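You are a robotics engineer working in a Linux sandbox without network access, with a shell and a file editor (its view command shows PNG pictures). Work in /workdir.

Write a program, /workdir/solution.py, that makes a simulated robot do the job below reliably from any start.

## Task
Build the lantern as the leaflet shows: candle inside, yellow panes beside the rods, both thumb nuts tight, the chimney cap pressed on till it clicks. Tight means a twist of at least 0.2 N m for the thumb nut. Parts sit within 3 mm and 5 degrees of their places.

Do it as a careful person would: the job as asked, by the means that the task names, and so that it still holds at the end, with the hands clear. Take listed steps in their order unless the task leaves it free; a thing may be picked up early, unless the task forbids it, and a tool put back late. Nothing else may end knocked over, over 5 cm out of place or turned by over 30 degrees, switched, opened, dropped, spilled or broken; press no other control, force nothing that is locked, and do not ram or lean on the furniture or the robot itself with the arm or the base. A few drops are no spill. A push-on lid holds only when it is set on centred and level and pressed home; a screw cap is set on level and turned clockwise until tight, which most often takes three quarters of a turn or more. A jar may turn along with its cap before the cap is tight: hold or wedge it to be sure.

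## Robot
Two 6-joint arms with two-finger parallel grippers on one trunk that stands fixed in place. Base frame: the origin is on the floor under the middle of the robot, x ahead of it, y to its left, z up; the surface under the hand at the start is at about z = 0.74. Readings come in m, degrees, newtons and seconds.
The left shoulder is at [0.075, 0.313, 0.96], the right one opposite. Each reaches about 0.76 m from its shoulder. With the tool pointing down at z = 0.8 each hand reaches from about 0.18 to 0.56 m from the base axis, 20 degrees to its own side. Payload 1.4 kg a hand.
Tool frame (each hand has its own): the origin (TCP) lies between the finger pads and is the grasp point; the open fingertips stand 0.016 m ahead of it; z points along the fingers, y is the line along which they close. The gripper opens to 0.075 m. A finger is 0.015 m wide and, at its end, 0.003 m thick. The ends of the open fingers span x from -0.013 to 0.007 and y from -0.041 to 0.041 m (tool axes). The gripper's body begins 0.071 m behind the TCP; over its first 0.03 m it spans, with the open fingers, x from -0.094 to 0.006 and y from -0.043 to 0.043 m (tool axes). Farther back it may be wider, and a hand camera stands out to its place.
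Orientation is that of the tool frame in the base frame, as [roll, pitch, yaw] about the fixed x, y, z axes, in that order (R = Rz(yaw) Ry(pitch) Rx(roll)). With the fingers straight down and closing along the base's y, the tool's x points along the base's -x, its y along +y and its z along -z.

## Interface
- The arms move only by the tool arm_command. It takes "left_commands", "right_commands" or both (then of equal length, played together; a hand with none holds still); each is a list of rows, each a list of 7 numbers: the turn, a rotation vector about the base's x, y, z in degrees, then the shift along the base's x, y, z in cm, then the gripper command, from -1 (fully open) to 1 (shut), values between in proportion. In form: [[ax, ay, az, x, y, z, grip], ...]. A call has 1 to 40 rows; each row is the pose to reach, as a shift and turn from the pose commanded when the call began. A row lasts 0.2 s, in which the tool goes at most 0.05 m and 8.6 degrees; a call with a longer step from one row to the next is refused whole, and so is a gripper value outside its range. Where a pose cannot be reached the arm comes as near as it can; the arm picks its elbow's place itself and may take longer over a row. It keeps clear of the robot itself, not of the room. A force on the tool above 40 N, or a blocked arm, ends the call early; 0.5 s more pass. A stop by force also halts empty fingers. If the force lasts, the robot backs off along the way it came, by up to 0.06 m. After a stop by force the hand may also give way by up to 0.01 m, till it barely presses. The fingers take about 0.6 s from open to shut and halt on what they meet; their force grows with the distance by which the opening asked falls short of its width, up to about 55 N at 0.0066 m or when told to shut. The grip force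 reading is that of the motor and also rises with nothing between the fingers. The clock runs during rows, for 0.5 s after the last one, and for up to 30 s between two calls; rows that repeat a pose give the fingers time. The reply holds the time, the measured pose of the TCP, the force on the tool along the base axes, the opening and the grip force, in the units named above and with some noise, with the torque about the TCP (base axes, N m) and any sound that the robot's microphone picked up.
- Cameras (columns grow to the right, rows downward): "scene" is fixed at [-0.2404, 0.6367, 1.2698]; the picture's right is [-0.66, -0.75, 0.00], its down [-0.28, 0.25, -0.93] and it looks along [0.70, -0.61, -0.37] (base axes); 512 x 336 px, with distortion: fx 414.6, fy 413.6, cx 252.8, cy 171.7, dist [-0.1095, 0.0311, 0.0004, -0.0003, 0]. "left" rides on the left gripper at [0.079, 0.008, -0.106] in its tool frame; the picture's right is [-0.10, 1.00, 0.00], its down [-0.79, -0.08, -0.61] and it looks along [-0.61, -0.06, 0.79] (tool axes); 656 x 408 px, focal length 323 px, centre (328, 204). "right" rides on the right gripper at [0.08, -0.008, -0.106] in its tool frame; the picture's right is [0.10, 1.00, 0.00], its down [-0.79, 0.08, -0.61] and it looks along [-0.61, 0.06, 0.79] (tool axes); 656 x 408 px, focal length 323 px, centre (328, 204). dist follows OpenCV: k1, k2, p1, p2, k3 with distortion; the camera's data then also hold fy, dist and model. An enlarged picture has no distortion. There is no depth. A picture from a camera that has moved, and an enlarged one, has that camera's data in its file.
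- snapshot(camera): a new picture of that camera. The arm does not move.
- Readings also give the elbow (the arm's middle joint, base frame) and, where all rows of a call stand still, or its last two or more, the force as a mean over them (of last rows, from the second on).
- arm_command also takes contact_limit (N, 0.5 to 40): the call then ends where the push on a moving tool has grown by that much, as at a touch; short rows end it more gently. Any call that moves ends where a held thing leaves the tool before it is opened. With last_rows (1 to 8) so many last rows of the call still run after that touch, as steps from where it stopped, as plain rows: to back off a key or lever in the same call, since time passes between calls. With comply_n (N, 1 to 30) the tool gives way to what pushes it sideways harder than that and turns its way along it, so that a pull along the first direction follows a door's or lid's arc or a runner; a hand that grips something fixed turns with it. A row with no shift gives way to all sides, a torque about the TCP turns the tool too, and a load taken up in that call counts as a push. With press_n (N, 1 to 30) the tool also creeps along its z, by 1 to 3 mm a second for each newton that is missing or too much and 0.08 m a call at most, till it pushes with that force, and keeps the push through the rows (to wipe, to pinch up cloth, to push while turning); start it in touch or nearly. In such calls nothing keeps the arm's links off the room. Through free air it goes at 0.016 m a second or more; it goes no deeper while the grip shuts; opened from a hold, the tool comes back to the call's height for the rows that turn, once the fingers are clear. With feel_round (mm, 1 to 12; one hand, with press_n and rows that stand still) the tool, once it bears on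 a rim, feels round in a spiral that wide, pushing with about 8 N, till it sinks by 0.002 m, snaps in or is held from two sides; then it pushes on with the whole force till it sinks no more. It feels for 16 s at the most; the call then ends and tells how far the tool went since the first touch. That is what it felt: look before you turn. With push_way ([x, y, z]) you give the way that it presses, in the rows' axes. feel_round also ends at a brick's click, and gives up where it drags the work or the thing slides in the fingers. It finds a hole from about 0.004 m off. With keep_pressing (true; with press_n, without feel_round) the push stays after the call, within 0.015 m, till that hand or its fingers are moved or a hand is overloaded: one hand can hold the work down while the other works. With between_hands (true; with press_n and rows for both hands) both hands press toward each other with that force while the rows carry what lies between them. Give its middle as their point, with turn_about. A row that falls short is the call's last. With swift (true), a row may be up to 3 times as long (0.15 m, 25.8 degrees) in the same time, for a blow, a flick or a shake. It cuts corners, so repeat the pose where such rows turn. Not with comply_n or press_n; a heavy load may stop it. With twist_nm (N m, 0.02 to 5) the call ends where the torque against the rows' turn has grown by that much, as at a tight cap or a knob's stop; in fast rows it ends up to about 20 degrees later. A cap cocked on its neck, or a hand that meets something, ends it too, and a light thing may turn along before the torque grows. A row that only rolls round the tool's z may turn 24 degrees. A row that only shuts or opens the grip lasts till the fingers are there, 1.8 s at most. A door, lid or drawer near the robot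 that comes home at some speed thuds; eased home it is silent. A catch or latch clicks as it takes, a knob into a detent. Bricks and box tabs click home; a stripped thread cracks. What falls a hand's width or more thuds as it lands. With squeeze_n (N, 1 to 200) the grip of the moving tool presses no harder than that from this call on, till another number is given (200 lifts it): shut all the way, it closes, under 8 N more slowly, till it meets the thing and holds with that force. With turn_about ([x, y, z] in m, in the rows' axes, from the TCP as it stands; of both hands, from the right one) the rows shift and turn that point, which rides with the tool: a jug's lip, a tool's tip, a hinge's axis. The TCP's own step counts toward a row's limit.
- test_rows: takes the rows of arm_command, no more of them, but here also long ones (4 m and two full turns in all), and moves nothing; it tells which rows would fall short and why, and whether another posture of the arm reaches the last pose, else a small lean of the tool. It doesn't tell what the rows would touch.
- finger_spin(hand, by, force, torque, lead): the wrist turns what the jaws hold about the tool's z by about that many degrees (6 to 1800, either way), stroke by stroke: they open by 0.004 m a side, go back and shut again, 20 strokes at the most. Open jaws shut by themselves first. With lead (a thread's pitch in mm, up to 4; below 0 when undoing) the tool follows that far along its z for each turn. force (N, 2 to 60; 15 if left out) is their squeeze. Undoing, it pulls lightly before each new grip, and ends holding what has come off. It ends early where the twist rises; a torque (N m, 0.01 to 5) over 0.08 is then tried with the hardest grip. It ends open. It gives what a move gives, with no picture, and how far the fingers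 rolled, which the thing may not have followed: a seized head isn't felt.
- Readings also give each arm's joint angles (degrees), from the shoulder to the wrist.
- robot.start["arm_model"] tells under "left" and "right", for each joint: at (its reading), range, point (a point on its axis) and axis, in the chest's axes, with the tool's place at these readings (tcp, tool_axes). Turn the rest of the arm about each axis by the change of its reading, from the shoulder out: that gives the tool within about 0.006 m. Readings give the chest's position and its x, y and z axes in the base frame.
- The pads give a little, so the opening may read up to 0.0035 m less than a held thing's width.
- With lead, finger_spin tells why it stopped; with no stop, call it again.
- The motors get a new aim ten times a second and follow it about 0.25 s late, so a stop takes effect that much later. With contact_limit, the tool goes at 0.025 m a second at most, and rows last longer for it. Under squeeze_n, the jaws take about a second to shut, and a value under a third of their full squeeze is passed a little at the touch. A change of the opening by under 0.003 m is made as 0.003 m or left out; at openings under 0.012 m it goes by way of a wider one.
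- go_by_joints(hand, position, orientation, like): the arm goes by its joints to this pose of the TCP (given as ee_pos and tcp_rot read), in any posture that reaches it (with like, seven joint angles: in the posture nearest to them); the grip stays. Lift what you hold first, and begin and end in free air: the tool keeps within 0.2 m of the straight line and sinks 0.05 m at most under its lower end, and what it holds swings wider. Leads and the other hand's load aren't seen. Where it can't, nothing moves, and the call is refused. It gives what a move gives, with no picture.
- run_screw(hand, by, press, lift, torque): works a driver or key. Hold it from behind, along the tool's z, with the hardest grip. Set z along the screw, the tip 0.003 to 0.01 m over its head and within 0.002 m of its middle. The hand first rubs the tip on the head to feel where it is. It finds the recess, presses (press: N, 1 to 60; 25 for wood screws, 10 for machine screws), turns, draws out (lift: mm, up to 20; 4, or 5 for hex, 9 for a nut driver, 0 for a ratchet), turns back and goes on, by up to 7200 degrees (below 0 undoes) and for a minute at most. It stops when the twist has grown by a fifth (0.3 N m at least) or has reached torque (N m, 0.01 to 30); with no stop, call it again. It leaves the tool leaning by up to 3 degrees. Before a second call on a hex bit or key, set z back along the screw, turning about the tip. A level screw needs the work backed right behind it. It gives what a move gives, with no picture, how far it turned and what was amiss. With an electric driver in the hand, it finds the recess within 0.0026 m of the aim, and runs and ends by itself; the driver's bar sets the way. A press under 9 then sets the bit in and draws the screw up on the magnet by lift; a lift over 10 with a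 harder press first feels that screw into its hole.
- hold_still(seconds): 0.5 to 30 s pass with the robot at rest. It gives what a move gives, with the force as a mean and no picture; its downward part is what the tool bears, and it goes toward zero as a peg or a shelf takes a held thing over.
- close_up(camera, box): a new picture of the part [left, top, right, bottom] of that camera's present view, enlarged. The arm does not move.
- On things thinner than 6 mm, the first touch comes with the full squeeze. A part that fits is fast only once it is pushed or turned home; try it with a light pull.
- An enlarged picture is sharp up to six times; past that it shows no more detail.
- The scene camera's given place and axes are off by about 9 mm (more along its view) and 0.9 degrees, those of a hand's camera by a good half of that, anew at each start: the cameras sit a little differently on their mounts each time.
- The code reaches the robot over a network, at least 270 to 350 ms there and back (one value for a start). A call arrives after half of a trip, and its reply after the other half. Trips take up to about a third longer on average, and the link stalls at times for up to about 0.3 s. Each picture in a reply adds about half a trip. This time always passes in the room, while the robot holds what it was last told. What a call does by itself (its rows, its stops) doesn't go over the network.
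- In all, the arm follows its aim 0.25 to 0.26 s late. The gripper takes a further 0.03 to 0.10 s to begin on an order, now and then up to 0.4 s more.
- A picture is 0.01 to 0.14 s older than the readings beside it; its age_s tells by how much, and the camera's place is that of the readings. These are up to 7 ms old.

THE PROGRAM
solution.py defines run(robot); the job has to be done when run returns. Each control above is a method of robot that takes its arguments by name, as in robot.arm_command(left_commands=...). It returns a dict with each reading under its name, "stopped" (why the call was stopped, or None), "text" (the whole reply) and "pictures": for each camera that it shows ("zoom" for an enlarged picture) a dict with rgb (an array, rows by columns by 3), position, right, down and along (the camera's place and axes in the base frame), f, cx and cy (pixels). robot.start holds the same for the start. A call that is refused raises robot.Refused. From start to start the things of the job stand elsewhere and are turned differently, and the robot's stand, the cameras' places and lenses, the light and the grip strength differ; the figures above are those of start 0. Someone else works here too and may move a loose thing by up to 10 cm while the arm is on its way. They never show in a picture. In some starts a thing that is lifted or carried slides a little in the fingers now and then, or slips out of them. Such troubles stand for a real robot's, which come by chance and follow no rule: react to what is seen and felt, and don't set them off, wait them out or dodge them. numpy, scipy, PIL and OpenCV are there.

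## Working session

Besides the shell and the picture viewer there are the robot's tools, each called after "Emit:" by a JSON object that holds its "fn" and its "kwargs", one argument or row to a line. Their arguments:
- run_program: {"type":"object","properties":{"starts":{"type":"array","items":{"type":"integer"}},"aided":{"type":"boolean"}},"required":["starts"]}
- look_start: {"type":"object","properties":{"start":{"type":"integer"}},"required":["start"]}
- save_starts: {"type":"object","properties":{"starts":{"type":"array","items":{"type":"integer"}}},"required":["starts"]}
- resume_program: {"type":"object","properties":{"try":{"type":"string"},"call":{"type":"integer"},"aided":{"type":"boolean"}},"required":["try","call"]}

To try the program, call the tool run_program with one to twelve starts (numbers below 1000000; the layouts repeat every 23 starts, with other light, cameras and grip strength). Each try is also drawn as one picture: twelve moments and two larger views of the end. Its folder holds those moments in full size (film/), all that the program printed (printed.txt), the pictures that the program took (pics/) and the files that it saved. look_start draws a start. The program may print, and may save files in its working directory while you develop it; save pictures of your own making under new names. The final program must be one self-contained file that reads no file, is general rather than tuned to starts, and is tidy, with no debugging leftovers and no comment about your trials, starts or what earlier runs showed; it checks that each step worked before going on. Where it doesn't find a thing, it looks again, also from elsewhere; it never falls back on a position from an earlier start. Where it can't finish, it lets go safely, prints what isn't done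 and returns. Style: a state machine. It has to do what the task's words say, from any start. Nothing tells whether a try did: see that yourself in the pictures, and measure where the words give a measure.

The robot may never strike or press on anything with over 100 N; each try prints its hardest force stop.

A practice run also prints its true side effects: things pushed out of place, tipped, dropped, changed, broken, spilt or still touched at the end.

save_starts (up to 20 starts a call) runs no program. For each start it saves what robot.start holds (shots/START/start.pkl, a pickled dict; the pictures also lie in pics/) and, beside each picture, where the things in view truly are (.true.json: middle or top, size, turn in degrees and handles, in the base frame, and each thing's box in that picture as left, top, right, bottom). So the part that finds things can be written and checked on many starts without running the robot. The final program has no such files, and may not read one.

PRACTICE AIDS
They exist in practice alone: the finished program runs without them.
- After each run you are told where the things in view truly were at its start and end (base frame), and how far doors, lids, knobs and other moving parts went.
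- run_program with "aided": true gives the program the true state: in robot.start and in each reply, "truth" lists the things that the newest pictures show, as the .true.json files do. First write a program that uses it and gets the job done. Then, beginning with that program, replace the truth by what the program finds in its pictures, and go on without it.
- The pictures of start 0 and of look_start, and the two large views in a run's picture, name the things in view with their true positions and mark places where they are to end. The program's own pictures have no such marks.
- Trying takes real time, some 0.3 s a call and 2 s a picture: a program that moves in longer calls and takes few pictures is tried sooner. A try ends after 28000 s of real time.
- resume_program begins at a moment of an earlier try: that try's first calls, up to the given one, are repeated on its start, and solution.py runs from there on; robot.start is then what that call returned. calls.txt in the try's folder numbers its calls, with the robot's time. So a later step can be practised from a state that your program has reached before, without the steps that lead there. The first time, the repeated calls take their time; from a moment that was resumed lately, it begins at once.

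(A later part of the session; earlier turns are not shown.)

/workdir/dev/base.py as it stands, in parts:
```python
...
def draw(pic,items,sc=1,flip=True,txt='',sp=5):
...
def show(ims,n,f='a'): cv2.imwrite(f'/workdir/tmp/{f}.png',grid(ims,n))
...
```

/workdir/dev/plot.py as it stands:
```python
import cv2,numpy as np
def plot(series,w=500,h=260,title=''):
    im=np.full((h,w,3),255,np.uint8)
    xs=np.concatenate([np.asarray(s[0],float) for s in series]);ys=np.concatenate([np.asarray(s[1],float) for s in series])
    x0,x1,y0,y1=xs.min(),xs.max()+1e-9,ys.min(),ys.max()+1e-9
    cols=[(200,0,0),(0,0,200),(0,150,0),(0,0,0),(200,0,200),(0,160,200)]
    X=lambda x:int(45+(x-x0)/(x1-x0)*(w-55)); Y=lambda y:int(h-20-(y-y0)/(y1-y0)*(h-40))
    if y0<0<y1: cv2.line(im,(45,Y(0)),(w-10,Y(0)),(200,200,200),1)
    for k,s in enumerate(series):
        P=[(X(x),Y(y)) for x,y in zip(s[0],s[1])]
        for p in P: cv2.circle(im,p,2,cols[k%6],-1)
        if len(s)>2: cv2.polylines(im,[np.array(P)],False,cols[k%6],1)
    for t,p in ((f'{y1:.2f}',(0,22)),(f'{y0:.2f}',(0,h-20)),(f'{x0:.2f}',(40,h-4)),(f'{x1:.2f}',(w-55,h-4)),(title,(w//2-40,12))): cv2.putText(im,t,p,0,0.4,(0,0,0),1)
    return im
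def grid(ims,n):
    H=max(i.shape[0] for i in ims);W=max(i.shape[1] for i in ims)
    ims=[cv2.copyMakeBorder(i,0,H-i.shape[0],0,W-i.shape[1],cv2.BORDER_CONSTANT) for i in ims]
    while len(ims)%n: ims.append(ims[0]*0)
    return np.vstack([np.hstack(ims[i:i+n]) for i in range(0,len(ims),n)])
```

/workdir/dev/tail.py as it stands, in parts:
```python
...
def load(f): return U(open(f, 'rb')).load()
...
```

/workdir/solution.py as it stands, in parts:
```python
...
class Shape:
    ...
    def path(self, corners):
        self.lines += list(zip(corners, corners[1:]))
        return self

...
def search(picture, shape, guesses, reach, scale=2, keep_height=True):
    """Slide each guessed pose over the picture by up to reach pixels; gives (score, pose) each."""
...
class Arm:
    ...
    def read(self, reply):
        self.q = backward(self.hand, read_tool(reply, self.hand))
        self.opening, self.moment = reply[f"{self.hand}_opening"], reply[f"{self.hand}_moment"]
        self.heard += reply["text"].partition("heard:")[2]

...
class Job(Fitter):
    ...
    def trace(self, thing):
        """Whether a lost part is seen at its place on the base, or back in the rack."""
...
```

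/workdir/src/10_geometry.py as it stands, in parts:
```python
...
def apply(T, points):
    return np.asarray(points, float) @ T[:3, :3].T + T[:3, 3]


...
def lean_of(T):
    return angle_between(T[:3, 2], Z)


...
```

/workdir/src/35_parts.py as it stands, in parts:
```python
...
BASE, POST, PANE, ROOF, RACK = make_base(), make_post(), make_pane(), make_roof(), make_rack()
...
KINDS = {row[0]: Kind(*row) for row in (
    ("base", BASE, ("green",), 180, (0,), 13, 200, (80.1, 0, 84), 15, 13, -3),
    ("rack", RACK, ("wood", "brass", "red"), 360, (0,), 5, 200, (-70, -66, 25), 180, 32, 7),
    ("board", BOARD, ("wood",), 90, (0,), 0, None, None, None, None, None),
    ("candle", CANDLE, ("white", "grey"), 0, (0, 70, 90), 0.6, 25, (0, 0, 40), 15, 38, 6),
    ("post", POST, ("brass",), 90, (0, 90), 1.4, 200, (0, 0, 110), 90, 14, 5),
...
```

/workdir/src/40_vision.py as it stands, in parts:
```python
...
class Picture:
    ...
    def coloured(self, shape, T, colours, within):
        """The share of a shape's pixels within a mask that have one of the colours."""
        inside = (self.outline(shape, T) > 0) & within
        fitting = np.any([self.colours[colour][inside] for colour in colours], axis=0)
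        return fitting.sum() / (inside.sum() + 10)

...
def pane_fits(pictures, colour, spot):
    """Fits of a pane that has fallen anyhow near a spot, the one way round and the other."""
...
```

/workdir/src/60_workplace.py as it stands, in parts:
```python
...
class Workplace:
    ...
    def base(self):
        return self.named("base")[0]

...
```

```bash
cd /workdir && ls runs/060_start321 runs/060_start321/dbg | head -80 | tr '\n' ' '; cat dev/vp.py; grep -a "identify red pane" runs/060_start321/trace.txt | sed -E 's/ +/ /g; s/np.float64//g' | cut -c1-170; sed -n '/^def pane_fits/,/^def /p' src/40_vision.py; grep -n "^def \|^class \|    def " src/40_vision.py
```

```text
runs/060_start321: calls.txt ck dbg film film.png pics printed.txt replies.txt solution.py trace.txt  runs/060_start321/dbg: 001_fingers.pkl 002_fingers.pkl 005_large_base.pkl 007_anchor.pkl 009_anchor.pkl 011_anchor.pkl 013_anchor.pkl 016_anchor.pkl 018_anchor.pkl 020_anchor.pkl 022_anchor.pkl 025_large_rack.pkl 028_large_roof.pkl 029_large_board.pkl 034_identify_nut.pkl 038_identify_cap.pkl 042_identify_nut.pkl 046_identify_candle.pkl 048_anchor.pkl 050_anchor.pkl 071_anchor.pkl 073_refresh_candle.pkl 080_anchor.pkl 081_anchor.pkl 081_observe_candle.pkl 084_anchor.pkl 085_anchor.pkl 085_observe_candle.pkl 089_anchor.pkl 090_anchor.pkl 090_observe_candle.pkl 092_refresh_rack.pkl 099_anchor.pkl 100_anchor.pkl 100_observe_post.pkl 105_anchor.pkl 106_anchor.pkl 106_observe_post.pkl 108_anchor.pkl 109_anchor.pkl 109_observe_post.pkl 113_anchor.pkl 114_anchor.pkl 114_observe_post.pkl 116_refresh_rack.pkl 125_anchor.pkl 126_anchor.pkl 126_observe_post.pkl 131_anchor.pkl 132_anchor.pkl 132_observe_post.pkl 137_anchor.pkl 138_anchor.pkl 138_observe_post.pkl 140_refresh_rack.pkl 147_anchor.pkl 148_anchor.pkl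 148_observe_post.pkl 153_anchor.pkl 154_anchor.pkl 154_observe_post.pkl 156_anchor.pkl 157_anchor.pkl 157_observe_post.pkl 161_anchor.pkl 162_anchor.pkl 162_observe_post.pkl """vp.py ncols scale RUN/NNN ... : whole pictures of saved fits (plain), upright"""
from base import *
ims=[]
for a in sys.argv[3:]:
    r,n=a.split('/')
    f=glob.glob(f'/workdir/runs/{r}/dbg/{n}*.pkl')[0]
    d=load(f); ps=d[1] if isinstance(d[0],str) else d[0]
    for p in ps: ims.append(draw(p,[],float(sys.argv[2]),txt=a[4:]))
show(ims,int(sys.argv[1]))
257 t587 identify red pane share 0.50 n 178 [[312.9 -22.6 747. ] yaw -67.8 lean 37.7] [(0.35, 'red pane', 38), (0.17, 'red pane', 61)]
279 t634 identify red pane share 0.33 n 183 [[ 465.7 -455.4 862.8] yaw 172.3 lean 82.1] [((0.14), 'red pane', 82), ((0.12), 'red pane', 51)]
287 t656 identify red pane share 0.34 n 80 [[ 252. -577.8 801.1] yaw -12.0 lean 46.3] [((0.0), 'red pane', 46), ((0.0), 'red pane', 80)]
297 t684 identify red pane share 0.20 n 201 [[ 328.9 -311.7 796.5] yaw -169.3 lean 64.1] [((0.06), 'red pane', 64), ((0.05), 'red pane', 49)]
313 t727 identify red pane share 0.22 n 113 [[273.8 3.2 783.7] yaw 19.5 lean 84.5] [(0.1, 'red pane', 85), (0.1, 'red pane', 89)]
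335 t773 identify red pane share 0.00 n 0 [[ 295. -291.5 781.5] yaw 99.9 lean 81.7] [((0.0), 'red pane', 82), ((0.0), 'red pane', 88)]
343 t794 identify red pane share 0.32 n 202 [[ 294.5 -519.5 812.6] yaw -56.3 lean 41.1] [((0.09), 'red pane', 41), ((0.06), 'red pane', 52)]
353 t821 identify red pane share 0.44 n 100 [[ 387.7 -246.8 797.1] yaw -63.5 lean 58.3] [((0.04), 'red pane', 58), ((0.02), 'red pane', 49)]
369 t861 identify red pane share 0.37 n 137 [[318.4 24.5 769. ] yaw 170.3 lean 28.1] [(0.2, 'red pane', 28), (0.12, 'red pane', 72)]
391 t905 identify red pane share 0.00 n 0 [[ 235.7 -277.7 776.2] yaw 40.2 lean 57.7] [((0.0), 'red pane', 58), ((0.0), 'red pane', 70)]
399 t926 identify red pane share 0.52 n 167 [[ 306.8 -502.2 826.3] yaw 148.2 lean 56.3] [((0.21), 'red pane', 56), ((0.09), 'red pane', 38)]
417 t967 identify red pane share 0.00 n 62 [[186.7 323.2 768.4] yaw -157.4 lean 59.5] [((0.0), 'red pane', 60), ((0.0), 'red pane', 63)]
439 t1016 identify red pane share 0.31 n 211 [[ 458.6 -445.6 855.6] yaw -13.0 lean 34.6] [(0.26, 'red pane', 35), ((0.2), 'red pane', 67)]
447 t1036 identify red pane share 0.36 n 48 [[ 223.3 -468.5 784.7] yaw 66.8 lean 57.8] [((0.05), 'red pane', 58), ((0.02), 'red pane', 52)]
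457 t1063 identify red pane share 0.38 n 48 [[ 281.4 -387.7 749.7] yaw -92.5 lean 11.8] [((0.0), 'red pane', 12), ((0.0), 'red pane', 79)]
473 t1106 identify red pane share 0.37 n 91 [[349.5 15.7 798. ] yaw 39.3 lean 49.5] [(0.13, 'red pane', 49), (0.08, 'red pane', 45)]
495 t1154 identify red pane share 0.00 n 0 [[ 218.3 -331.9 763.9] yaw -138.2 lean 69.8] [((0.0), 'red pane', 70), ((0.0), 'red pane', 74)]
503 t1175 identify red pane share 0.59 n 51 [[ 238. -588.2 786.1] yaw -5.3 lean 44.9] [(0.12, 'red pane', 45), ((0.05), 'red pane', 43)]
513 t1206 identify red pane share 0.00 n 0 [[ 228.1 -361. 816.8] yaw -42.4 lean 85.2] [((0.0), 'red pane', 85), ((0.0), 'red pane', 87)]
529 t1251 identify red pane share 0.43 n 73 [[243.1 68.8 793.6] yaw -137.0 lean 48.9] [(0.12, 'red pane', 49), ((0.1), 'red pane', 74)]
551 t1300 identify red pane share 0.76 n 98 [[ 440.4 -424. 886.5] yaw 170.0 lean 63.9] [((0.2), 'red pane', 64), ((0.17), 'red pane', 47)]
559 t1321 identify red pane share 0.31 n 184 [[ 368.4 -374.6 769.4] yaw 9.2 lean 53.4] [((0.22), 'red pane', 53), ((0.09), 'red pane', 43)]
569 t1351 identify red pane share 0.24 n 300 [[ 370.2 -369.5 809.1] yaw -10.8 lean 37.3] [((0.23), 'red pane', 37), ((0.13), 'red pane', 52)]
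585 t1394 identify red pane share 0.83 n 9 [[210.2 50.5 775.8] yaw 46.7 lean 68.4] [((0.0), 'red pane', 68), ((0.0), 'red pane', 70)]
607 t1442 identify red pane share 0.40 n 136 [[ 440.1 -502.3 884.6] yaw 91.2 lean 95.5] [((0.11), 'red pane', 96), ((0.08), 'red pane', 67)]
615 t1463 identify red pane share 0.31 n 131 [[ 259.2 -493.9 779.1] yaw -112.0 lean 76.7] [(0.16, 'red pane', 77), ((0.08), 'red pane', 79)]
def pane_fits(pictures, colour, spot):
    """Fits of a pane that has fallen anyhow near a spot, the one way round and the other."""
    middle, axes = pane_face(pictures, colour, spot)
    doubt = spread(5 * MM, 4)
    for R in sorted((axes @ turn(Y * spin) for spin in range(0, 360, 90)), key=lean_of)[:2]:
        T = pose(middle - R @ PANE.middle, R)
        starts = [locate(picture, PANE, T, doubt, 0.8).pose for picture in pictures]
        yield fit_edges(pictures, PANE, T, doubt, starts, (6, 4, 3))
12:class Picture:
15:    def __init__(self, data, place, slack=1.5 * MM):
28:    def eye(self):
31:    def local(self, points):
34:    def pixels(self, points):
38:    def rays(self, pixels):
42:    def at_height(self, pixels, z):
46:    def outline(self, shape, T):
54:    def mask_out(self, shape, T, margin):
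58:    def shows(self, pixels):
63:    def edges_near(self, pixels, normals, reach, keep=3):
82:    def colours(self):
98:    def redness(self, points):
102:    def unclaimed(self, but=None):
107:    def coloured(self, shape, T, colours, within):
114:    def edges(self):
123:    def field(self, scale):
139:def sample(image, pixels):
144:def hidden(eye, points, blockers):
153:def facing_edges(picture, shape, T, spacing=6.0):
165:def edge_pixels(picture, T, points, ways):
171:def search(picture, shape, guesses, reach, scale=2, keep_height=True):
197:def best_first(found):
201:class EdgeMatch:
204:    def __init__(self, picture, shape, T, reach):
214:    def misses(self, T):
221:    def hits(self, T):
225:    def rates(self, T):
233:    def equations(self, T, width):
239:def firmness(picture, shape, T):
247:def fit_edges(pictures, shape, T, doubt, starts=None, reaches=(10, 5, 3)):
269:def locate(picture, shape, T, doubt, enough=0.88, rounds=3):
291:def lengthwise(pictures, shape, T):
293:    def share(P):
299:def merit(fit, T, doubt):
305:def gain_map(picture, colour, spot, loss):
312:def post_axis(pictures, spot):
328:def post_fits(pictures, spot):
342:def pane_face(pictures, colour, spot):
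360:def pane_fits(pictures, colour, spot):
```

```bash
cd /workdir/dev && python3 vp.py 2 0.9 060_start321/257 && sed -n 78,112p ../src/40_vision.py && sed -n 303,359p ../src/40_vision.py && cat base.py | head -60
```

```text
        return (np.take_along_axis(np.where(peak, place, 1e6), best, 1),
                np.take_along_axis(strength, best, 1))

    @cached_property
    def colours(self):
        """A mask for each material's colour."""
        r, g, b = cv2.split(np.log(cv2.GaussianBlur(self.rgb, (0, 0), 0.8).astype(np.float32) + 6))
        red, yellow = r - g + 0.03, g - b - 0.02
        brass = (yellow - np.maximum(red, 0) > 0.25) & (red > -0.2)
        grey = (np.abs(red - 0.02) < 0.17) & (np.abs(yellow - 0.05) < 0.17)
        weight = (grey & (self.clear > 0)).astype(np.float32)
        window = (int(self.f / 4),) * 2
        table = cv2.blur(g * weight, window) / (cv2.blur(weight, window) + 1e-6)
        return {"green": (red < -0.17) & (yellow > 0.03),
                "brass": brass,
                "wood": (red > 0.14) & (yellow > 0.12) & ~brass & (red - yellow < 0.2),
                "red": (red > 0.15) & (red - yellow > 0.22),
                "grey": grey,
                "white": grey & (g > table + 0.14)}

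    def redness(self, points):
        colours = sample(self.rgb, self.pixels(points)[None])[0] + 6.0
        return float(np.median(np.log(colours[:, 0] / colours[:, 1])))

    def unclaimed(self, but=None):
        """The pixels that neither the fingers nor any known thing, but for one shape, may cover."""
        outlines = (self.outline(other.shape, other.pose) for other in self.blockers if other.shape is not but)
        return cv2.dilate(sum(outlines, 1 - self.clear), np.ones((9, 9), np.uint8)) == 0

    def coloured(self, shape, T, colours, within):
        """The share of a shape's pixels within a mask that have one of the colours."""
        inside = (self.outline(shape, T) > 0) & within
        fitting = np.any([self.colours[colour][inside] for colour in colours], axis=0)
        return fitting.sum() / (inside.sum() + 10)



def gain_map(picture, colour, spot, loss):
    """1 where a picture shows the colour and -loss where it shows another, if no known thing is there."""
    gain = np.where(picture.colours[colour], 1, -loss) * picture.unclaimed(RACK)
    gain = cv2.GaussianBlur(gain.astype(np.float32), (0, 0), 4 * MM * picture.f / length(spot - picture.eye))
    return np.pad(gain[1:-1, 1:-1], 1)


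def post_axis(pictures, spot):
    """The middle and direction with which a post near a spot covers the most unclaimed brass."""
    gains = [gain_map(picture, "brass", spot, 0.5) for picture in pictures]
    axes, chance, half = np.tile([spot, 0 * Z], (20000, 1, 1)), np.random.default_rng(0), POST.extent[2]
    for size in np.geomspace(1, 0.01, 12):
        axes += chance.normal(size=axes.shape) * size * [[0.8 * half], [1]]
        axes[:, 1] = unit(axes[:, 1])
        axes[:, 0, 2] = np.maximum(axes[:, 0, 2], TABLE + half * np.abs(axes[:, 1, 2]))
        points, covered = axes[:, :1] + axes[:, 1:] * np.linspace(-half, half, 21)[:, None], 1
        for picture, gain in zip(pictures, gains):
            across = np.linalg.norm(np.cross(axes[:, 1], unit(spot - picture.eye)), axis=1)
            covered *= 1 + across * sample(gain, picture.pixels(points)).mean(1)
        axes = axes[np.argsort(-covered)[:len(axes) // 20]].repeat(20, axis=0)
    return axes[0]


def post_fits(pictures, spot):
    """Fits of a post that has fallen anyhow near a spot, rolled one way after the other."""
    middle, way = post_axis(pictures, spot)
    doubt = spread(4 * MM, vec(1.5, 1.5, 5))
    for roll in range(0, 90, 15):
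        R = swing(Z, way * np.sign(way[2])) @ turn(Z * (heading(way) + roll))
        T = pose(middle - R @ POST.middle, R)
        starts = [lengthwise([picture], POST, locate(picture, POST, T, doubt, 0.8).pose) for picture in pictures]
        fit = fit_edges(pictures, POST, T, doubt, starts, (4, 3, 3))
        yield fit
        if fit.share > 0.9 and fit.count > 250:
            break


def pane_face(pictures, colour, spot):
    """The middle and axes with which a pane near a spot covers the most unclaimed pixels of its colour."""
    gains, chance = [gain_map(picture, colour, spot, 1) for picture in pictures], np.random.default_rng(0)
    grid = PANE.extent * [(x, 0, z) for x, z in itertools.product(np.linspace(-0.89, 0.89, 9), repeat=2)]
    middles, turns = np.tile(spot, (12000, 1)), Rotation.identity(12000)
    for size in np.geomspace(1, 0.02, 14):
        middles += chance.normal(size=middles.shape) * size * (0.03, 0.03, 0.02)
        turns *= Rotation.from_rotvec(chance.normal(size=middles.shape) * size)
        R = turns.as_matrix()
        middles[:, 2] = np.maximum(middles[:, 2], TABLE + np.abs(R[:, 2]) @ PANE.extent)
        points = middles[:, None] + grid @ R.transpose(0, 2, 1)
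        covered = sum(np.abs(R[:, :, 1] @ unit(spot - picture.eye)) * sample(gain, picture.pixels(points)).mean(1)
                      for picture, gain in zip(pictures, gains))
        best = np.argsort(-covered)[:len(middles) // 20].repeat(20)
        middles, turns = middles[best], turns[best]
    return middles[0], turns[0].as_matrix()


import glob,pickle,json,sys,os,time
for _f in sorted(glob.glob('/workdir/src/*.py')): exec(compile(open(_f).read(),_f,'exec'))
sys.path.insert(0,'/workdir/dev')
from plot import plot,grid
np.set_printoptions(precision=4,suppress=True,linewidth=200)
def campose(p): return pose(p['position'],Rotation.from_matrix(np.c_[p['right'],p['down'],p['along']]).as_matrix())
def loadpic(run,k):
    f=glob.glob(f'/workdir/runs/{run}/pics/{k:03d}_*.png')[0]
    d=json.load(open(f[:-4]+'.json')); d['rgb']=cv2.imread(f)[:,:,::-1].copy(); return d
def pic(run,k,slack=.002):
    d=loadpic(run,k); return Picture(d,campose(d),slack)
def draw(pic,items,sc=1,flip=True,txt='',sp=5):
    im=cv2.resize(pic.rgb[:,:,::-1],None,fx=sc,fy=sc,interpolation=cv2.INTER_CUBIC if sc>=1 else cv2.INTER_AREA)
    cols=[(0,0,255),(255,0,255),(255,128,0),(255,255,255),(0,255,255)]
    for i,it in enumerate(items):
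        shape,T=it[:2]; P,W=facing_edges(pic,shape,T,sp/min(sc,1))
        U=pic.pixels(apply(T,P))
        for u in U[pic.shows(U)]: 
            v=(u+0.5)*sc-0.5
            cv2.circle(im,(int(round(v[0]*16)),int(round(v[1]*16))),10,cols[i%5],-1,cv2.LINE_AA,4)
    if flip: im=im[::-1,::-1].copy()
    cv2.putText(im,txt,(3,14),0,0.5,(0,255,255),1)
    return im
def show(ims,n,f='a'): cv2.imwrite(f'/workdir/tmp/{f}.png',grid(ims,n))
def bundle(make,params,views,fixed=(),reaches=(10,6,4,3,2),prior=None,psd=1.0):
    """views: list of [[(picture,key,offset)],T,blockers]; make(key,**params) (mm); fits parameters and poses"""
    names=[k for k in params if k not in fixed]; p0=dict(params)
    for reach in reaches:
        cache={}
        def shp(key,k=None,e=0):
            if (key,k,e) not in cache: cache[key,k,e]=make(key,**({**params,k:params[k]+e} if k else params))
            return cache[key,k,e]
        data=[]
        for vi,(pics,T,others) in enumerate(views):
            for pic,key in pics:
                sh=shp(key); eye=apply(inverse(T),pic.eye); sp=6*length(sh.middle-eye)/pic.f
                P,W=sh.samples(eye,sp); px,n=edge_pixels(pic,T,P,W)
                keep=pic.shows(px)&~sh.hides(eye,2*P-eye if sh.smooth else P,-0.12e-3)&(np.abs((W*unit(P-eye)).sum(1))<.985)
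                for o in others:
                    bk=inverse(o.pose); keep&=~o.shape.hides(apply(bk,pic.eye),apply(bk@T,P),o.margin)
                if not keep.any(): continue
                px,n=px[keep],n[keep]; off,_=pic.edges_near(px,n,reach)
                off=np.take_along_axis(off,np.abs(off).argmin(1)[:,None],1)[:,0]
                m=EdgeMatch.__new__(EdgeMatch); m.picture,m.points,m.normals=pic,P[keep],n
                Jp=m.rates(T); Js=[]
                for k in names:
                    for e in (1e-4,-1e-4):
                        P2,_=shp(key,k,e).samples(eye,sp)
                        if len(P2)==len(P): break
                    Js.append(((pic.pixels(apply(T,P2[keep]))-px)*n).sum(1)/e if len(P2)==len(P) else 0*off)
                ok=np.abs(off)<1e3; data.append((vi,np.c_[Jp,np.array(Js).T][ok],off[ok]))
        nv=6*len(views); x=np.zeros(nv+len(names))
        for it in range(8):
            H=np.diag(np.r_[np.tile(1/np.square(prior[1]) if prior else [1e4]*3+[0.1]*3,len(views)),[1/psd**2]*len(names)]); b=np.zeros(len(x))
            if prior: b[:nv]=np.diag(H)[:nv]*np.concatenate([step_between(v[1],t) for v,t in zip(views,prior[0])])
            R=[]
            for vi,J,r in data:
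                ix=np.r_[6*vi:6*vi+6,nv:len(x)]; e=r-J@x[ix]; R.append(e)
                w=1/(1+(e/max(0.6,reach*0.25))**2)**2; H[np.ix_(ix,ix)]+=J.T@(J*w[:,None]); b[ix]+=J.T@(w*r)
            x=np.linalg.solve(H,b)
```

View /workdir/tmp/a.png

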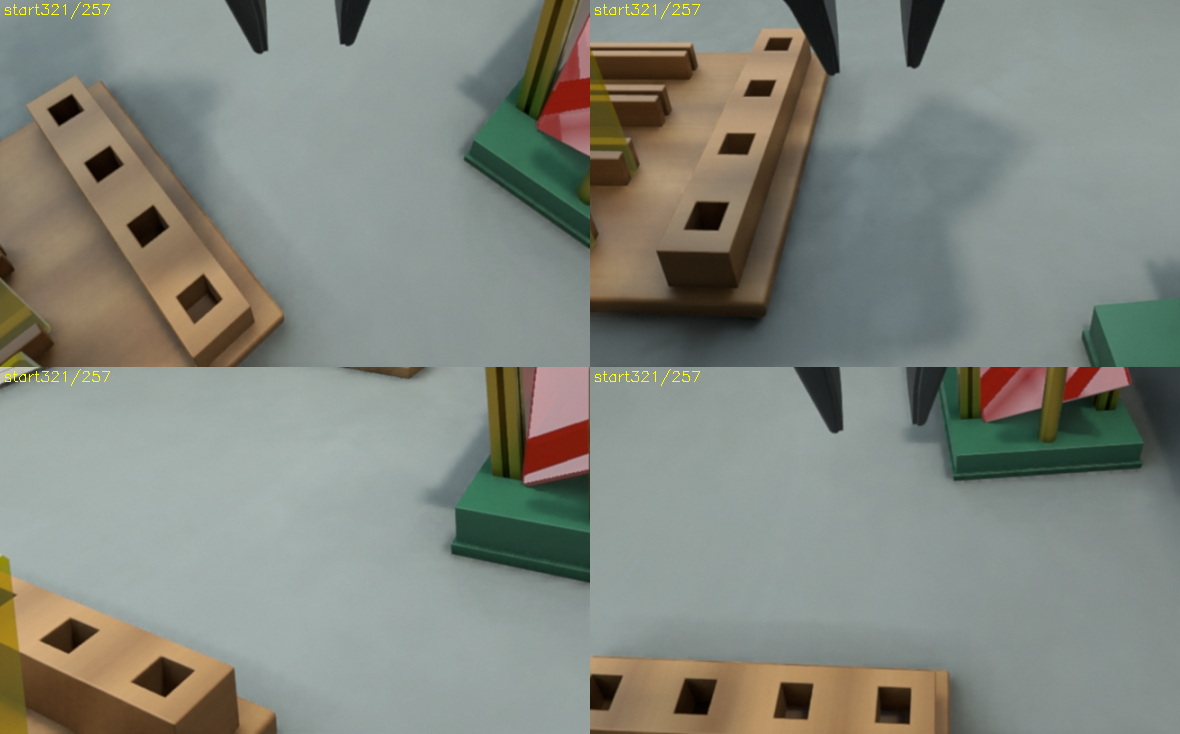

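```bash
cd /workdir && f(){ sed -E 's/ +/ /g; s/\[ /[/g; s/([0-9]\.[0-9]{2})[0-9]+/\1/g' | cut -c1-200; }; awk '$1>=70 && $1<=118' runs/060_start327/trace.txt | grep -av '^    \|^  File\| slide ' | f; grep -a "^#7[4-7] " runs/060_start327/replies.txt | cut -c1-700; echo; awk '$1>=606 && $1<=632' runs/060_start324/trace.txt | grep -av '^    \|^  File' | f;  grep -a "^#615 " runs/060_start324/replies.txt | cut -c1-900
```

```text
71 t163 anchor share 0.97 n 518 [[500.2 177.1 739.2] yaw -75.8 lean 0.2] [1.36 -1.07 -0.8 -0.14 0.12 -0.04] 
73 t171 anchor share 0.92 n 530 [[501.8 179.6 741.8] yaw -75.8 lean 0.4] [-1.21 0.96 1.83 0.33 0.2 0.03] 
74 t176 at grasp [0.39 1.03 0.07 -0.22 -0.1 -0.22]
76 t179 shut 0.01 [0.38 0.37 -0.02 -0.06 -0.11 -0.31]
77 t184 at grasp [4.55 1.78 3.94 -0.37 0.3 0.4 ]
77 t184 TROUBLE draw_base the fingers met something on their way to the base
77 t184/182/17 ===== recover 
83 t195/192/17 ===== find 
83 t195/192/17 ===== review 
85 t199 anchor share 0.98 n 600 [[501.4 177.7 741. ] yaw -76.0 lean 0.2] [0.42 -0.07 0.99 0. 0.19 0.05] 
88 t205 anchor share 0.97 n 583 [[499.9 179.6 740.8] yaw -75.8 lean 0.0] [-2.21 -0.8 0.75 -0. 0. 0.08] 
88 t205/201/17 ===== find 
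88 t205/201/17 ===== choose 
88 t205/201/17 ===== draw_base 
90 t212 anchor share 0.98 n 512 [[501.6 177.7 739.9] yaw -75.9 lean 0.1] [0.56 0.45 -0.12 -0.04 0.05 -0.03] 
92 t218 anchor share 0.93 n 515 [[503. 177.7 740.2] yaw -76.1 lean 0.1] [0.56 1.75 0.2 0.1 0.07 -0.16] 
93 t223 at grasp [0.28 -0.03 -0.72 -0.01 0.09 0.12]
95 t226 shut 0.01 [0.47 0.28 -0.69 -0.11 0.09 0.12]
96 t230 at grasp [4.16 1.8 5.31 -0.65 0.32 0.37]
96 t230 TROUBLE draw_base the fingers met something on their way to the base
96 t230/224/19 ===== recover 
102 t242/234/19 ===== find 
102 t242/234/19 ===== review 
104 t245 anchor share 0.98 n 692 [[500.6 177.3 739.8] yaw -76.0 lean 0.2] [0.39 -0.8 -0.19 -0.1 0.13 -0.03] 
106 t249 anchor share 0.94 n 679 [[499.8 179.6 740.9] yaw -75.8 lean 0.0] [-2.63 -0.77 0.91 -0. 0.05 0.17] 
106 t249/242/20 ===== find 
106 t249/242/20 ===== choose 
106 t249/242/20 ===== draw_base 
108 t257 anchor share 0.98 n 519 [[501.7 177.4 740. ] yaw -75.9 lean 0.1] [0.56 0.52 -0.04 0.01 0.06 0.01] 
110 t263 anchor share 0.94 n 521 [[501.8 178.6 740.7] yaw -75.9 lean 0.2] [-0.82 0.85 0.69 0.17 0.07 0.07] 
111 t268 at grasp [0.32 -0.48 0.1 0. -0.01 0.13]
113 t271 shut 0.01 [0.11 -0.01 -0.04 -0.13 -0.01 0.04]
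114 t276 at grasp [-1.1 -1.45 -0.22 0.09 0.02 -0.05]
116 t278 shut 0.01 [-0.58 -1.25 -0.24 0.2 0.11 -0.06]
#74 arm_command {'left_commands': 20} t: 176.2 | left_ee_pos: [0.4871, 0.2487, 0.8188] | left_tcp_rot: [-178.8, 21.0, 120.8] | left_force: [1.2, -0.3, -0.8] | left_moment: [-0.02, 0.02, 0.02] | left_opening: 0.0346 | left_gripper_force: 0.1 | left_joint angles: [4.6, 37.1, 0.0, 92.1, 39.3, 72.2, -53.0] | right_ee_pos: [0.5244, 0.0467, 0.9028] | right_tcp_rot: [-171.4, 40.8, -81.6] | right_force: [-1.2, 0.0, -0.3] | right_moment: [0.02, 0.0, -0.01] | right_opening: 0.034 | right_gripper_force: 0.1 | right_joint angles: [30.9, 56.4, 0.0, 43.9, 52.6, 57.3, -56.2]
#75 arm_command {'left_commands': 1, 'squeeze_n': 200} t: 177.8 | left_ee_pos: [0.4865, 0.2484, 0.8189] | left_tcp_rot: [-178.6, 21.0, 120.9] | left_force: [0.0, 0.4, 0.6] | left_moment: [-0.01, 0.0, 0.09] | left_opening: 0.0127 | left_gripper_force: 54.8 | left_joint angles: [4.6, 37.1, 0.0, 92.1, 39.4, 72.2, -53.0] | right_ee_pos: [0.5244, 0.0467, 0.9028] | right_tcp_rot: [-171.4, 40.8, -81.6] | right_force: [-0.9, -0.7, -0.3] | right_moment: [0.01, 0.02, -0.02] | right_opening: 0.034 | right_gripper_force: 0.0 | right_joint angles: [30.9, 56.4, 0.0, 43.9, 52.6, 57.3, -56.2]
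#76 arm_command {'left_commands': 2} t: 179.0 | left_ee_pos: [0.4865, 0.2484, 0.8189] | left_tcp_rot: [-178.6, 21.0, 120.9] | left_force: [1.2, -0.1, -0.3] | left_mean force: [0.28, -0.17, -0.05] | left_moment: [-0.03, -0.03, 0.1] | left_opening: 0.0127 | left_gripper_force: 55.0 | left_joint angles: [4.6, 37.1, 0.0, 92.1, 39.4, 72.2, -53.0] | right_ee_pos: [0.5244, 0.0467, 0.9028] | right_tcp_rot: [-171.4, 40.8, -81.6] | right_force: [-0.6, 0.6, -0.7] | right_mean force: [-0.81, -0.48, -0.26] | right_moment: [0.0, 0.02, -0.01] | right_opening: 0.034 | right_gripper_force: 0.1 | right_joint angles: [30.9, 56.4, 0.0, 43.9, 52.6, 57.3, -56.2]
#77 arm_command {'right_commands': 20} t: 183.8 | left_ee_pos: [0.4865, 0.2484, 0.8189] | left_tcp_rot: [-178.6, 21.0, 120.9] | left_force: [-0.2, -0.4, -0.2] | left_moment: [-0.01, -0.09, 0.09] | left_opening: 0.0127 | left_gripper_force: 55.6 | left_joint angles: [4.6, 37.1, 0.0, 92.1, 39.4, 72.2, -53.0] | right_ee_pos: [0.523, 0.1056, 0.83] | right_tcp_rot: [-171.9, 41.2, -81.9] | right_force: [5.5, 3.6, -0.3] | right_moment: [-0.06, 0.06, 0.0] | right_opening: 0.034 | right_gripper_force: 0.1 | right_joint angles: [36.1, 70.0, 0.0, 34.6, 45.5, 59.3, -50.6]

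606 t1338 shut 0.03 [1.78 -1.57 1.28 -0.09 0.26 0.26]
607 t1340/2093/80 ===== insert 
610 t1350 anchor share 0.95 n 721 [[281.4 -16.5 739.7] yaw 78.8 lean 0.1] [-0.19 0.34 -0.27 0.14 -0.01 -0.14] 
611 t1350 anchor share 0.95 n 394 [[282.8 -15.7 740.5] yaw 79.0 lean 0.2] [0.99 -0.72 0.49 -0.17 -0.1 0.11] 
611 t1350 observe cap share 0.98 n 77 [[281.5 -16.3 950.8] yaw 138.5 lean 3.8] [0.03 -0.14 0.44 -1.62 -2.89 -0. ] 
612 t1354 poised [-0.82 -0.60 -1.01]
613 t1358 poised [0.06 -0.81 -1.37]
614 t1361 poised [-0.13 0.94 2.49]
615 t1362 TROUBLE insert right hand out of reach, approached as far as the arm can
615 t1362/2132/82 ===== recover 
622 t1381/2162/82 ===== find 
622 t1381/2162/82 ===== choose 
622 t1381/2163/83 ===== fetch cap
624 t1389 refresh cap share 0.96 n 137 [[297.8 -270.1 740.1] yaw -30.0 lean 0.2] [-1.51 -1.06 0.08 -0.05 0.16 -0.01]
625 t1393 at grasp [0.27 0.29 0.25 0.3 -0.21 -0.17]
627 t1396 shut 0.03 [-0.42 0.27 -1.12 0.06 -0.21 0.13]
628 t1398/2179/83 ===== insert 
631 t1411 anchor share 0.95 n 302 [[280.6 -16.4 740. ] yaw 78.8 lean 0.1] [-0.17 1.28 0.01 0.02 -0.11 -0.12] 
632 t1411 anchor share 0.94 n 366 [[281.8 -16.5 739.6] yaw 78.9 lean 0.1] [0. 0.08 -0.42 -0.07 0.07 0.01] 
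632 t1411 observe cap share 0.91 n 75 [[281.6 -20.4 946.9] yaw 78.8 lean 0.3] [-0.04 -0.04 0.3 0.17 -0.11 -0. ] 
#615 arm_command {'right_commands': 6} t: 1362.3 | left_ee_pos: [0.2535, 0.1502, 1.0773] | left_tcp_rot: [-124.1, 11.9, 171.0] | left_force: [-0.9, -0.9, -0.2] | left_moment: [-0.02, -0.01, 0.01] | left_opening: 0.0438 | left_gripper_force: 0.0 | left_joint angles: [4.2, -8.2, 0.0, 105.1, 78.3, 33.4, -8.5] | right_ee_pos: [0.2638, -0.0017, 0.953] | right_tcp_rot: [-176.8, 0.3, -74.5] | right_force: [0.1, 0.6, 0.8] | right_moment: [0.02, 0.05, 0.02] | right_opening: 0.0326 | right_gripper_force: 30.4 | right_joint angles: [61.5, 24.3, 0.0, 81.2, 72.1, 92.0, -44.1] | right hand out of reach, approached as far as the arm can: row 4 (row 4: the arm would meet the other arm; short by 0.005 m and 0.0 degrees)
```

```bash
cd /workdir && for d in runs/0[3-6]*_start*; do [ -f $d/trace.txt ] || continue; python3 - $d <<'E'
import sys,re,os
d=sys.argv[1]; cur=None; out=[]
if re.search(r"'(drop|after|trials|ck)'",open(d+'/solution.py').read().split('CONFIG',1)[-1].split('\n',1)[0]) if os.path.exists(d+'/solution.py') else 0: sys.exit()
for l in open(d+'/trace.txt',errors='ignore'):
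    m=re.search(r'===== (fetch|regrip) (.*)',l)
    if m: cur=m[2].strip()
    if 'TROUBLE' in l:
        t=l.split('TROUBLE')[1].strip()
        if 'left the tool' in t: out.append(f'{cur}@{t.split()[0]}:row{t.split()[4]}#{l.split()[0]}')
print(d.split('/')[-1],out) if out else None
E
done
```

```text
034_start159 ['nut@fetch:row5#365']
037_start182 ['roof@insert:row5#311']
039_start195 ['post@fetch:row6#128']
039_start198 ['post@insert:row5#194']
043_start198 ['post@regrip:row5#256', 'post@regrip:row9#308', 'post@fetch:row6#350']
046_start229 ['nut@fetch:row6#465']
047_start242 ['nut@regrip:row6#475']
047_start251 ['post@insert:row5#198', 'red pane@fetch:row6#250']
049_start2 ['candle@stopped:row(right#96', 'candle@in:rowrow#240']
050_start260 ['nut@fetch:row5#344']
050_start274 ['red pane@insert:row5#248']
052_start283 ['None@draw_base:row5#53']
053_start294 ['post@fetch:row5#172']
054_start305 ['candle@insert:row9#80']
054_start308 ['post@fetch:row5#191', 'nut@insert:row5#349']
058_start309 ['red pane@review:row5#236']
058_start316 ['post@fetch:row6#159', 'roof@insert:row8#330']
060_start321 ['red pane@insert:row32#237']
060_start326 ['cap@insert:row3#741']
060_start328 ['nut@insert:row1#350']
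061_start334 ['nut@regrip:row5#482']
```

```bash
cd /workdir/dev && ls ../runs/060_start321/dbg | grep -a "24[0-9]\|36[0-9]\|47[0-9]\|52[0-9]" | tr '\n' ' '; ls ../runs/060_start321/ck | tr '\n' ' '; sed -n 44,57p ../src/40_vision.py; cat tail.py | head -120; python3 vp.py 3 0.6 060_start321/245 060_start321/369
```

```text
245_seen_at_red_pane.pkl 249_seen_at_red_pane.pkl 361_seen_at_red_pane.pkl 369_identify_red_pane.pkl 473_identify_red_pane.pkl 521_seen_at_red_pane.pkl 529_identify_red_pane.pkl 0.pkl 109.pkl 114.pkl 120.pkl 133.pkl 138.pkl 144.pkl 157.pkl 162.pkl 175.pkl 181.pkl 194.pkl 199.pkl 206.pkl 223.pkl 228.pkl 23.pkl 235.pkl 237.pkl 240.pkl 297.pkl 353.pkl 401.pkl 457.pkl 46.pkl 513.pkl 569.pkl 617.pkl 71.pkl 77.pkl 85.pkl 90.pkl 96.pkl         return self.eye + rays * (z - self.eye[2]) / np.minimum(rays[..., 2:], -1e-3)

    def outline(self, shape, T):
        """The pixels that a shape covers."""
        mask = np.zeros_like(self.clear)
        for corners, _ in shape.solids:
            pixels = self.pixels(apply(T, corners)).clip(-2e4, 2e4)
            cv2.fillConvexPoly(mask, cv2.convexHull(pixels.round().astype(np.int32)), 1)
        return mask

    def mask_out(self, shape, T, margin):
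        gap = cv2.distanceTransform(1 - self.outline(shape, T), cv2.DIST_L2, 3)
        self.clear[gap < margin] = 0



# ---------------------------------------------------------------- development only
import pickle, os, json, time, sys, io
np.set_printoptions(precision=4, suppress=True, linewidth=200)
CONFIG = json.load(open('/workdir/dev/config.json'))
DEV = {'t0': time.time()}

class Wrap:
    def __init__(s, r):
        s.r, s.start, s.calls, s.Refused, s.truth, s.last = r, r.start, 0, r.Refused, r.start.get('truth'), r.start
        s.t = r.start.get('t', 0)
    def __getattr__(s, name):
        if name.startswith('__'): raise AttributeError(name)
        def call(**kw):
            s.calls += 1
            rep = getattr(s.r, name)(**kw)
            if 't' in rep: s.t = rep['t']; s.last = rep
            if rep.get('truth'): s.truth = rep['truth']
            with open('replies.txt', 'a') as f:
                f.write(f"#{s.calls} {name} " + str({k: (len(v) if k.endswith('commands') else v) for k, v in kw.items()}) + ' ' + ' | '.join(
                    l for l in rep['text'].split('\n') if not any(w in l for w in ('elbow', 'chest', 'allow a turn'))) [:900] + '\n')
            return rep
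        return call

class Quiet(tuple):
    def __str__(s): return ""

def fmt(v):
    if isinstance(v, np.ndarray) and v.shape == (4, 4): return f"[{(origin(v)*1e3).round(1)} yaw {yaw_of(v):.1f} lean {lean_of(v):.1f}]"
    if isinstance(v, np.ndarray) and v.shape == (6,): return str((v * [1e3, 1e3, 1e3, 1, 1, 1]).round(2))
    if isinstance(v, float): return f"{v:.4g}"
    return str(v)

def say(*a):
    r = DEV['robot']
    with open('trace.txt', 'a') as f: f.write(f"{r.calls} t{r.t:.0f}" + (f"/{time.time() - DEV['t0']:.0f}/{time.process_time():.0f} " if a[0] == '=====' else ' ') + ' '.join(fmt(v) for v in a) + '\n')

class P(pickle.Pickler):
    def persistent_id(s, o):
        if isinstance(o, Wrap): return 'robot'
        if isinstance(o, Kind): return 'kind:' + o.name
        if isinstance(o, (Shape, type)) or (callable(o) and getattr(o, '__module__', None) == __name__ and not hasattr(o, '__self__')):
            for k, v in globals().items():
                if v is o: return 'g:' + k
        return None
class U(pickle.Unpickler):
    def persistent_load(s, k):
        return DEV.get('robot') if k == 'robot' else KINDS[k[5:]] if k.startswith('kind:') else globals()[k[2:]]
def dump(o, f):
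    with open(f, 'wb') as h: P(h).dump(o)
def load(f): return U(open(f, 'rb')).load()
Picture.__getstate__ = lambda s: dict(data=dict(rgb=cv2.imencode('.png', s.rgb)[1], f=s.f, cx=s.centre[0] + .5, cy=s.centre[1] + .5), place=s.place, slack=s.slack,
                                      blockers=s.blockers, clear=cv2.imencode('.png', s.clear)[1], tag=getattr(s, 'tag', None))
def _set(s, d):
    d['data']['rgb'] = cv2.imdecode(d['data']['rgb'], 1); s.__init__(d['data'], d['place'], d['slack'])
    s.blockers, s.clear, s.tag = d['blockers'], cv2.imdecode(d['clear'], 0), d['tag']
Picture.__setstate__ = _set
Shape.__getstate__ = lambda s: {k: getattr(s, k) for k in ('lines', 'circles', 'cones', 'solids', 'smooth')}
Shape.smooth = False

def note(label, pictures, shape, fit, *more):
    if 'robot' not in DEV: return
    n = DEV['robot'].calls
    say(label, *((f"share {fit.share:.2f} n {fit.count}", fit.pose) if fit else ('none',)), *more)
    os.makedirs('dbg', exist_ok=True)
    dump((label, pictures, shape, fit, more, DEV['robot'].truth), f"dbg/{n:03d}_{label.replace(' ', '_')}.pkl")

def checkpoint(job, name):
    os.makedirs('ck', exist_ok=True)
    dump(job, f"ck/{DEV['robot'].calls}.pkl"); say('=====', name)

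def truth(name): return [t for t in DEV['robot'].truth or [] if name in t['name']]
```

View /workdir/tmp/a.png

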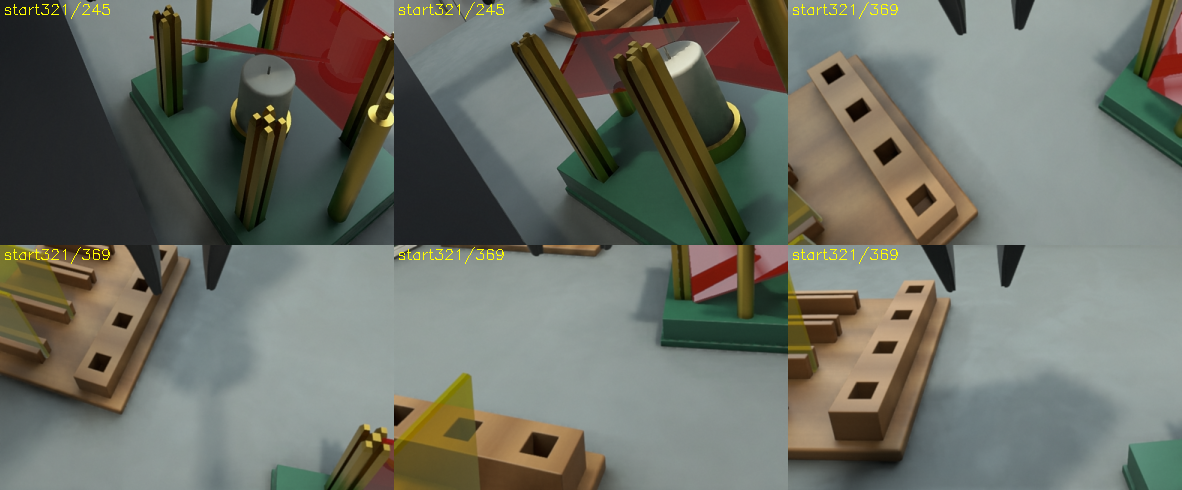

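```bash
cd /workdir/dev && cat > pl1.py <<'E'
from base import *
job=load('/workdir/runs/060_start321/ck/240.pkl')
for t in job.things:
    if t.lost: print('lost',t.kind.name,t.centre,lean_of(t.pose))
ims=[]
for n in ('245','361','521'):
    d=load(glob.glob(f'/workdir/runs/060_start321/dbg/{n}*.pkl')[0]); ps=d[1]
    spot=job.base.centre
    kind=KINDS['red pane']
    for fit in pane_fits(ps,'red',spot):
        print(n,round(fit.share,2),fit.count,apply(fit.pose,PANE.middle).round(3),round(lean_of(fit.pose)),[round(p.coloured(PANE,fit.pose,kind.colours,p.clear>0),2) for p in ps])
        if n!='521':ims+= [draw(p,[(PANE,fit.pose)],0.6) for p in ps]
show(ims,4)
E
python3 pl1.py; tail -5 ../runs/060_start321/printed.txt | cut -c1-200; cat main.py | head -90
```

```text
lost red pane [ 0.2563 -0.0136  0.9535] 0.9043310393785433
245 0.31 95 [0.288 0.079 0.784] 49 [np.float64(0.02), np.float64(0.34)]
245 0.27 81 [0.296 0.087 0.793] 84 [np.float64(0.0), np.float64(0.52)]
361 0.0 0 [ 0.173 -0.023  0.814] 27 [np.float64(0.0), np.float64(0.0)]
361 0.0 0 [ 0.173 -0.023  0.814] 88 [np.float64(0.0), np.float64(0.0)]
521 0.0 0 [ 0.173 -0.023  0.814] 27 [np.float64(0.0), np.float64(0.0)]
521 0.0 0 [ 0.173 -0.023  0.814] 88 [np.float64(0.0), np.float64(0.0)]
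find: not to be seen: red pane
find: not to be seen: red pane
find: not to be seen: red pane
find: not to be seen: red pane
                                                                                                                                                                                                        
def against_truth(w, thing, T):
    """the fitted pose's centre relative to the base, less the true one (base axes, mm)"""
    b = truth('lantern base'); nm = {'post': 'grooved post', 'red pane': 'red glass', 'yellow pane': 'yellow glass', 'candle': 'candle', 'roof': 'lantern roof', 'nut': 'thumb nut', 'cap': 'chimney cap'}[thing.kind.name]
    ts = truth(nm)
    if not b or not ts: return ''
    rel = apply(T, thing.shape.middle) - w.base.centre
    t = min(ts, key=lambda t: length(np.subtract(t['centre'], b[0]['centre']) - rel))
    return f"vs truth {((rel - np.subtract(t['centre'], b[0]['centre'])) * 1e3).round(1)} tilt {t.get('tilt')}"

def checkpoint(job, state):
    os.makedirs('ck', exist_ok=True); job.state = state
    if state == 'fetch': DEV['fresh'] = job.part.local is job.part.slot
    dump(job, f"ck/{DEV['robot'].calls}.pkl"); say('=====', state, job.part.kind.name if job.part and state in ('fetch', 'regrip') else '')
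    if 'lookouts' in CONFIG and state == 'choose':
        say('things', *(f"{t.kind.name} {fmt(t.pose)}" for t in job.things if t.parent is None))
        for k, (arm, picture) in enumerate(job.lookouts(job.right)): dump((picture, DEV['robot'].truth), f'dbg/lookout{k}.pkl')
        return True
    return CONFIG.get('until') in (state, f'{state}:{job.part and job.part.kind.name}') or job.setbacks > int(CONFIG.get('setbacks', 99)) or os.path.exists('/workdir/STOP')

def run(robot):
    robot = DEV['robot'] = Wrap(robot)
    for k in CONFIG.get('skip', '').split(','): FITTINGS.pop(k.replace('_', ' '), None)
    try:
        if 'ck' in CONFIG:
            job = load('/workdir/runs/' + CONFIG['ck'] + '.pkl'); robot.calls = int(CONFIG['ck'].split('/')[-1])
            if 'do' in CONFIG: exec(open(f"/workdir/dev/{CONFIG['do']}.py").read(), globals(), globals().update(job=job, robot=robot) or globals())
            state = CONFIG.get('state', job.state)
        else:
            job, state = Job(robot), 'survey'
        job.work(state)
        if 'after' in CONFIG: exec(open(f"/workdir/dev/{CONFIG['after']}.py").read(), globals().update(job=job, robot=robot) or globals())
        say('END')
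    except Exception:
        import traceback; say(traceback.format_exc())
    print(' ' * 2500)

if 'drop' in CONFIG:
    DROPS = [int(v) for v in CONFIG['drop'].split(',')]
    _stand_by, LANDED = Job.stand_by, []
    def stand_by(self, arm, place):
        n = sum(t.fitted for t in self.things)
        if n not in DROPS or not DEV.get('fresh'): return _stand_by(self, arm, place)
        DROPS.remove(n); r = DEV['robot']; thing = arm.held
        rng = np.random.default_rng(int(abs(r.start['left_ee_pos'][0]) * 1e4) + n + int(CONFIG.get('seed', 0)))
        T = self.holding(arm, place, FITTINGS[thing.kind.name].entry + 14 * MM)
        self.travel(self.other(arm), self.watching(arm, place, T))
        path = self.route(arm, T)
        if path is None: self.park(self.other(arm)); path = self.route(arm, T)
        k = int(rng.integers(0, 6)); real = r.r
        class Opener:
            def arm_command(s, **kw):
                rows = kw[arm.hand + '_commands'][:k + 2]
                for row in rows[k:]: row[6] = arm.grip_for((thing.kind.width + 16) * MM)
                return real.arm_command(**{arm.hand + '_commands': rows})
        r.r = Opener()
        with suppress(Trouble): arm.play(path)
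        r.r = real; arm.take_stock(); arm.grip = arm.grip_for((thing.kind.width + 16) * MM)
        r.hold_still(seconds=1)
        for cam in ('scene', 'right', 'left'):
            r.snapshot(camera=cam)
            say('dropped', k, cam, arm.pose, [(t['centre'], t.get('yaw'), t.get('tilt')) for t in truth(thing.kind.name.split()[-1]) if t.get('tilt', 0) > 2 or t['centre'][2] > 0.817 and 'stand' not in t['name']])
        if 'pretend' in CONFIG:
            arm.held = arm.busy_with = None; arm.move(rise(arm.pose, 0.03))
            self.things.remove(thing); pics = [self.look_round(arm, 0)]
            ts = [t for t in truth(thing.kind.name.split()[0] + ' glass') if all(length(np.subtract(t['centre'], c)) > 0.012 for c in LANDED + [o.centre for o in self.things if o.shape is PANE and not o.fitted])]
            spot = vec(*ts[0]['centre']) if ts else self.rack.centre; LANDED.append(spot.copy()); trs = list(r.truth)
            spot = spot + rng.normal(size=3) * 0.012; tried = []
            points = spot + 0.05 * np.vstack([np.eye(3), -np.eye(3)]) * (1, 1, 0.4)
            for viewer, el in ((arm, 70), (arm, 54), (arm, 36), (arm, 54), (self.right, 50)):
                with suppress(Trouble):
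                    self.travel(viewer, self.vantage(viewer, (), points, 0.28, el, tried=tried))
                    pics.append(self.look(viewer, spot + 2.5 * (points - spot), 3.5)); pics[-1].blockers = self.blockers(viewer, ()); tried.append(unit(spot - pics[-1].eye))
            self.park(self.right)
            dump((pics, trs + list(r.truth), thing.kind, spot, LANDED[-1], self), f'dbg/drop{n}.pkl')
            say('landed', k, [(t['name'][:3], t['centre'], t.get('yaw'), t.get('tilt'), t.get('foot_top_z')) for t in truth('glass') if t.get('tilt', 0) > 3 or abs(t['centre'][2] - 0.802) > 0.002], self.rack.pose)
            self.things.append(thing); thing.parent, thing.local, thing.fitted = self.base, place, True
            self.part = None
            if not DROPS: self.setbacks = 1000
        raise Trouble('dropped on purpose')
    Job.stand_by = stand_by
```

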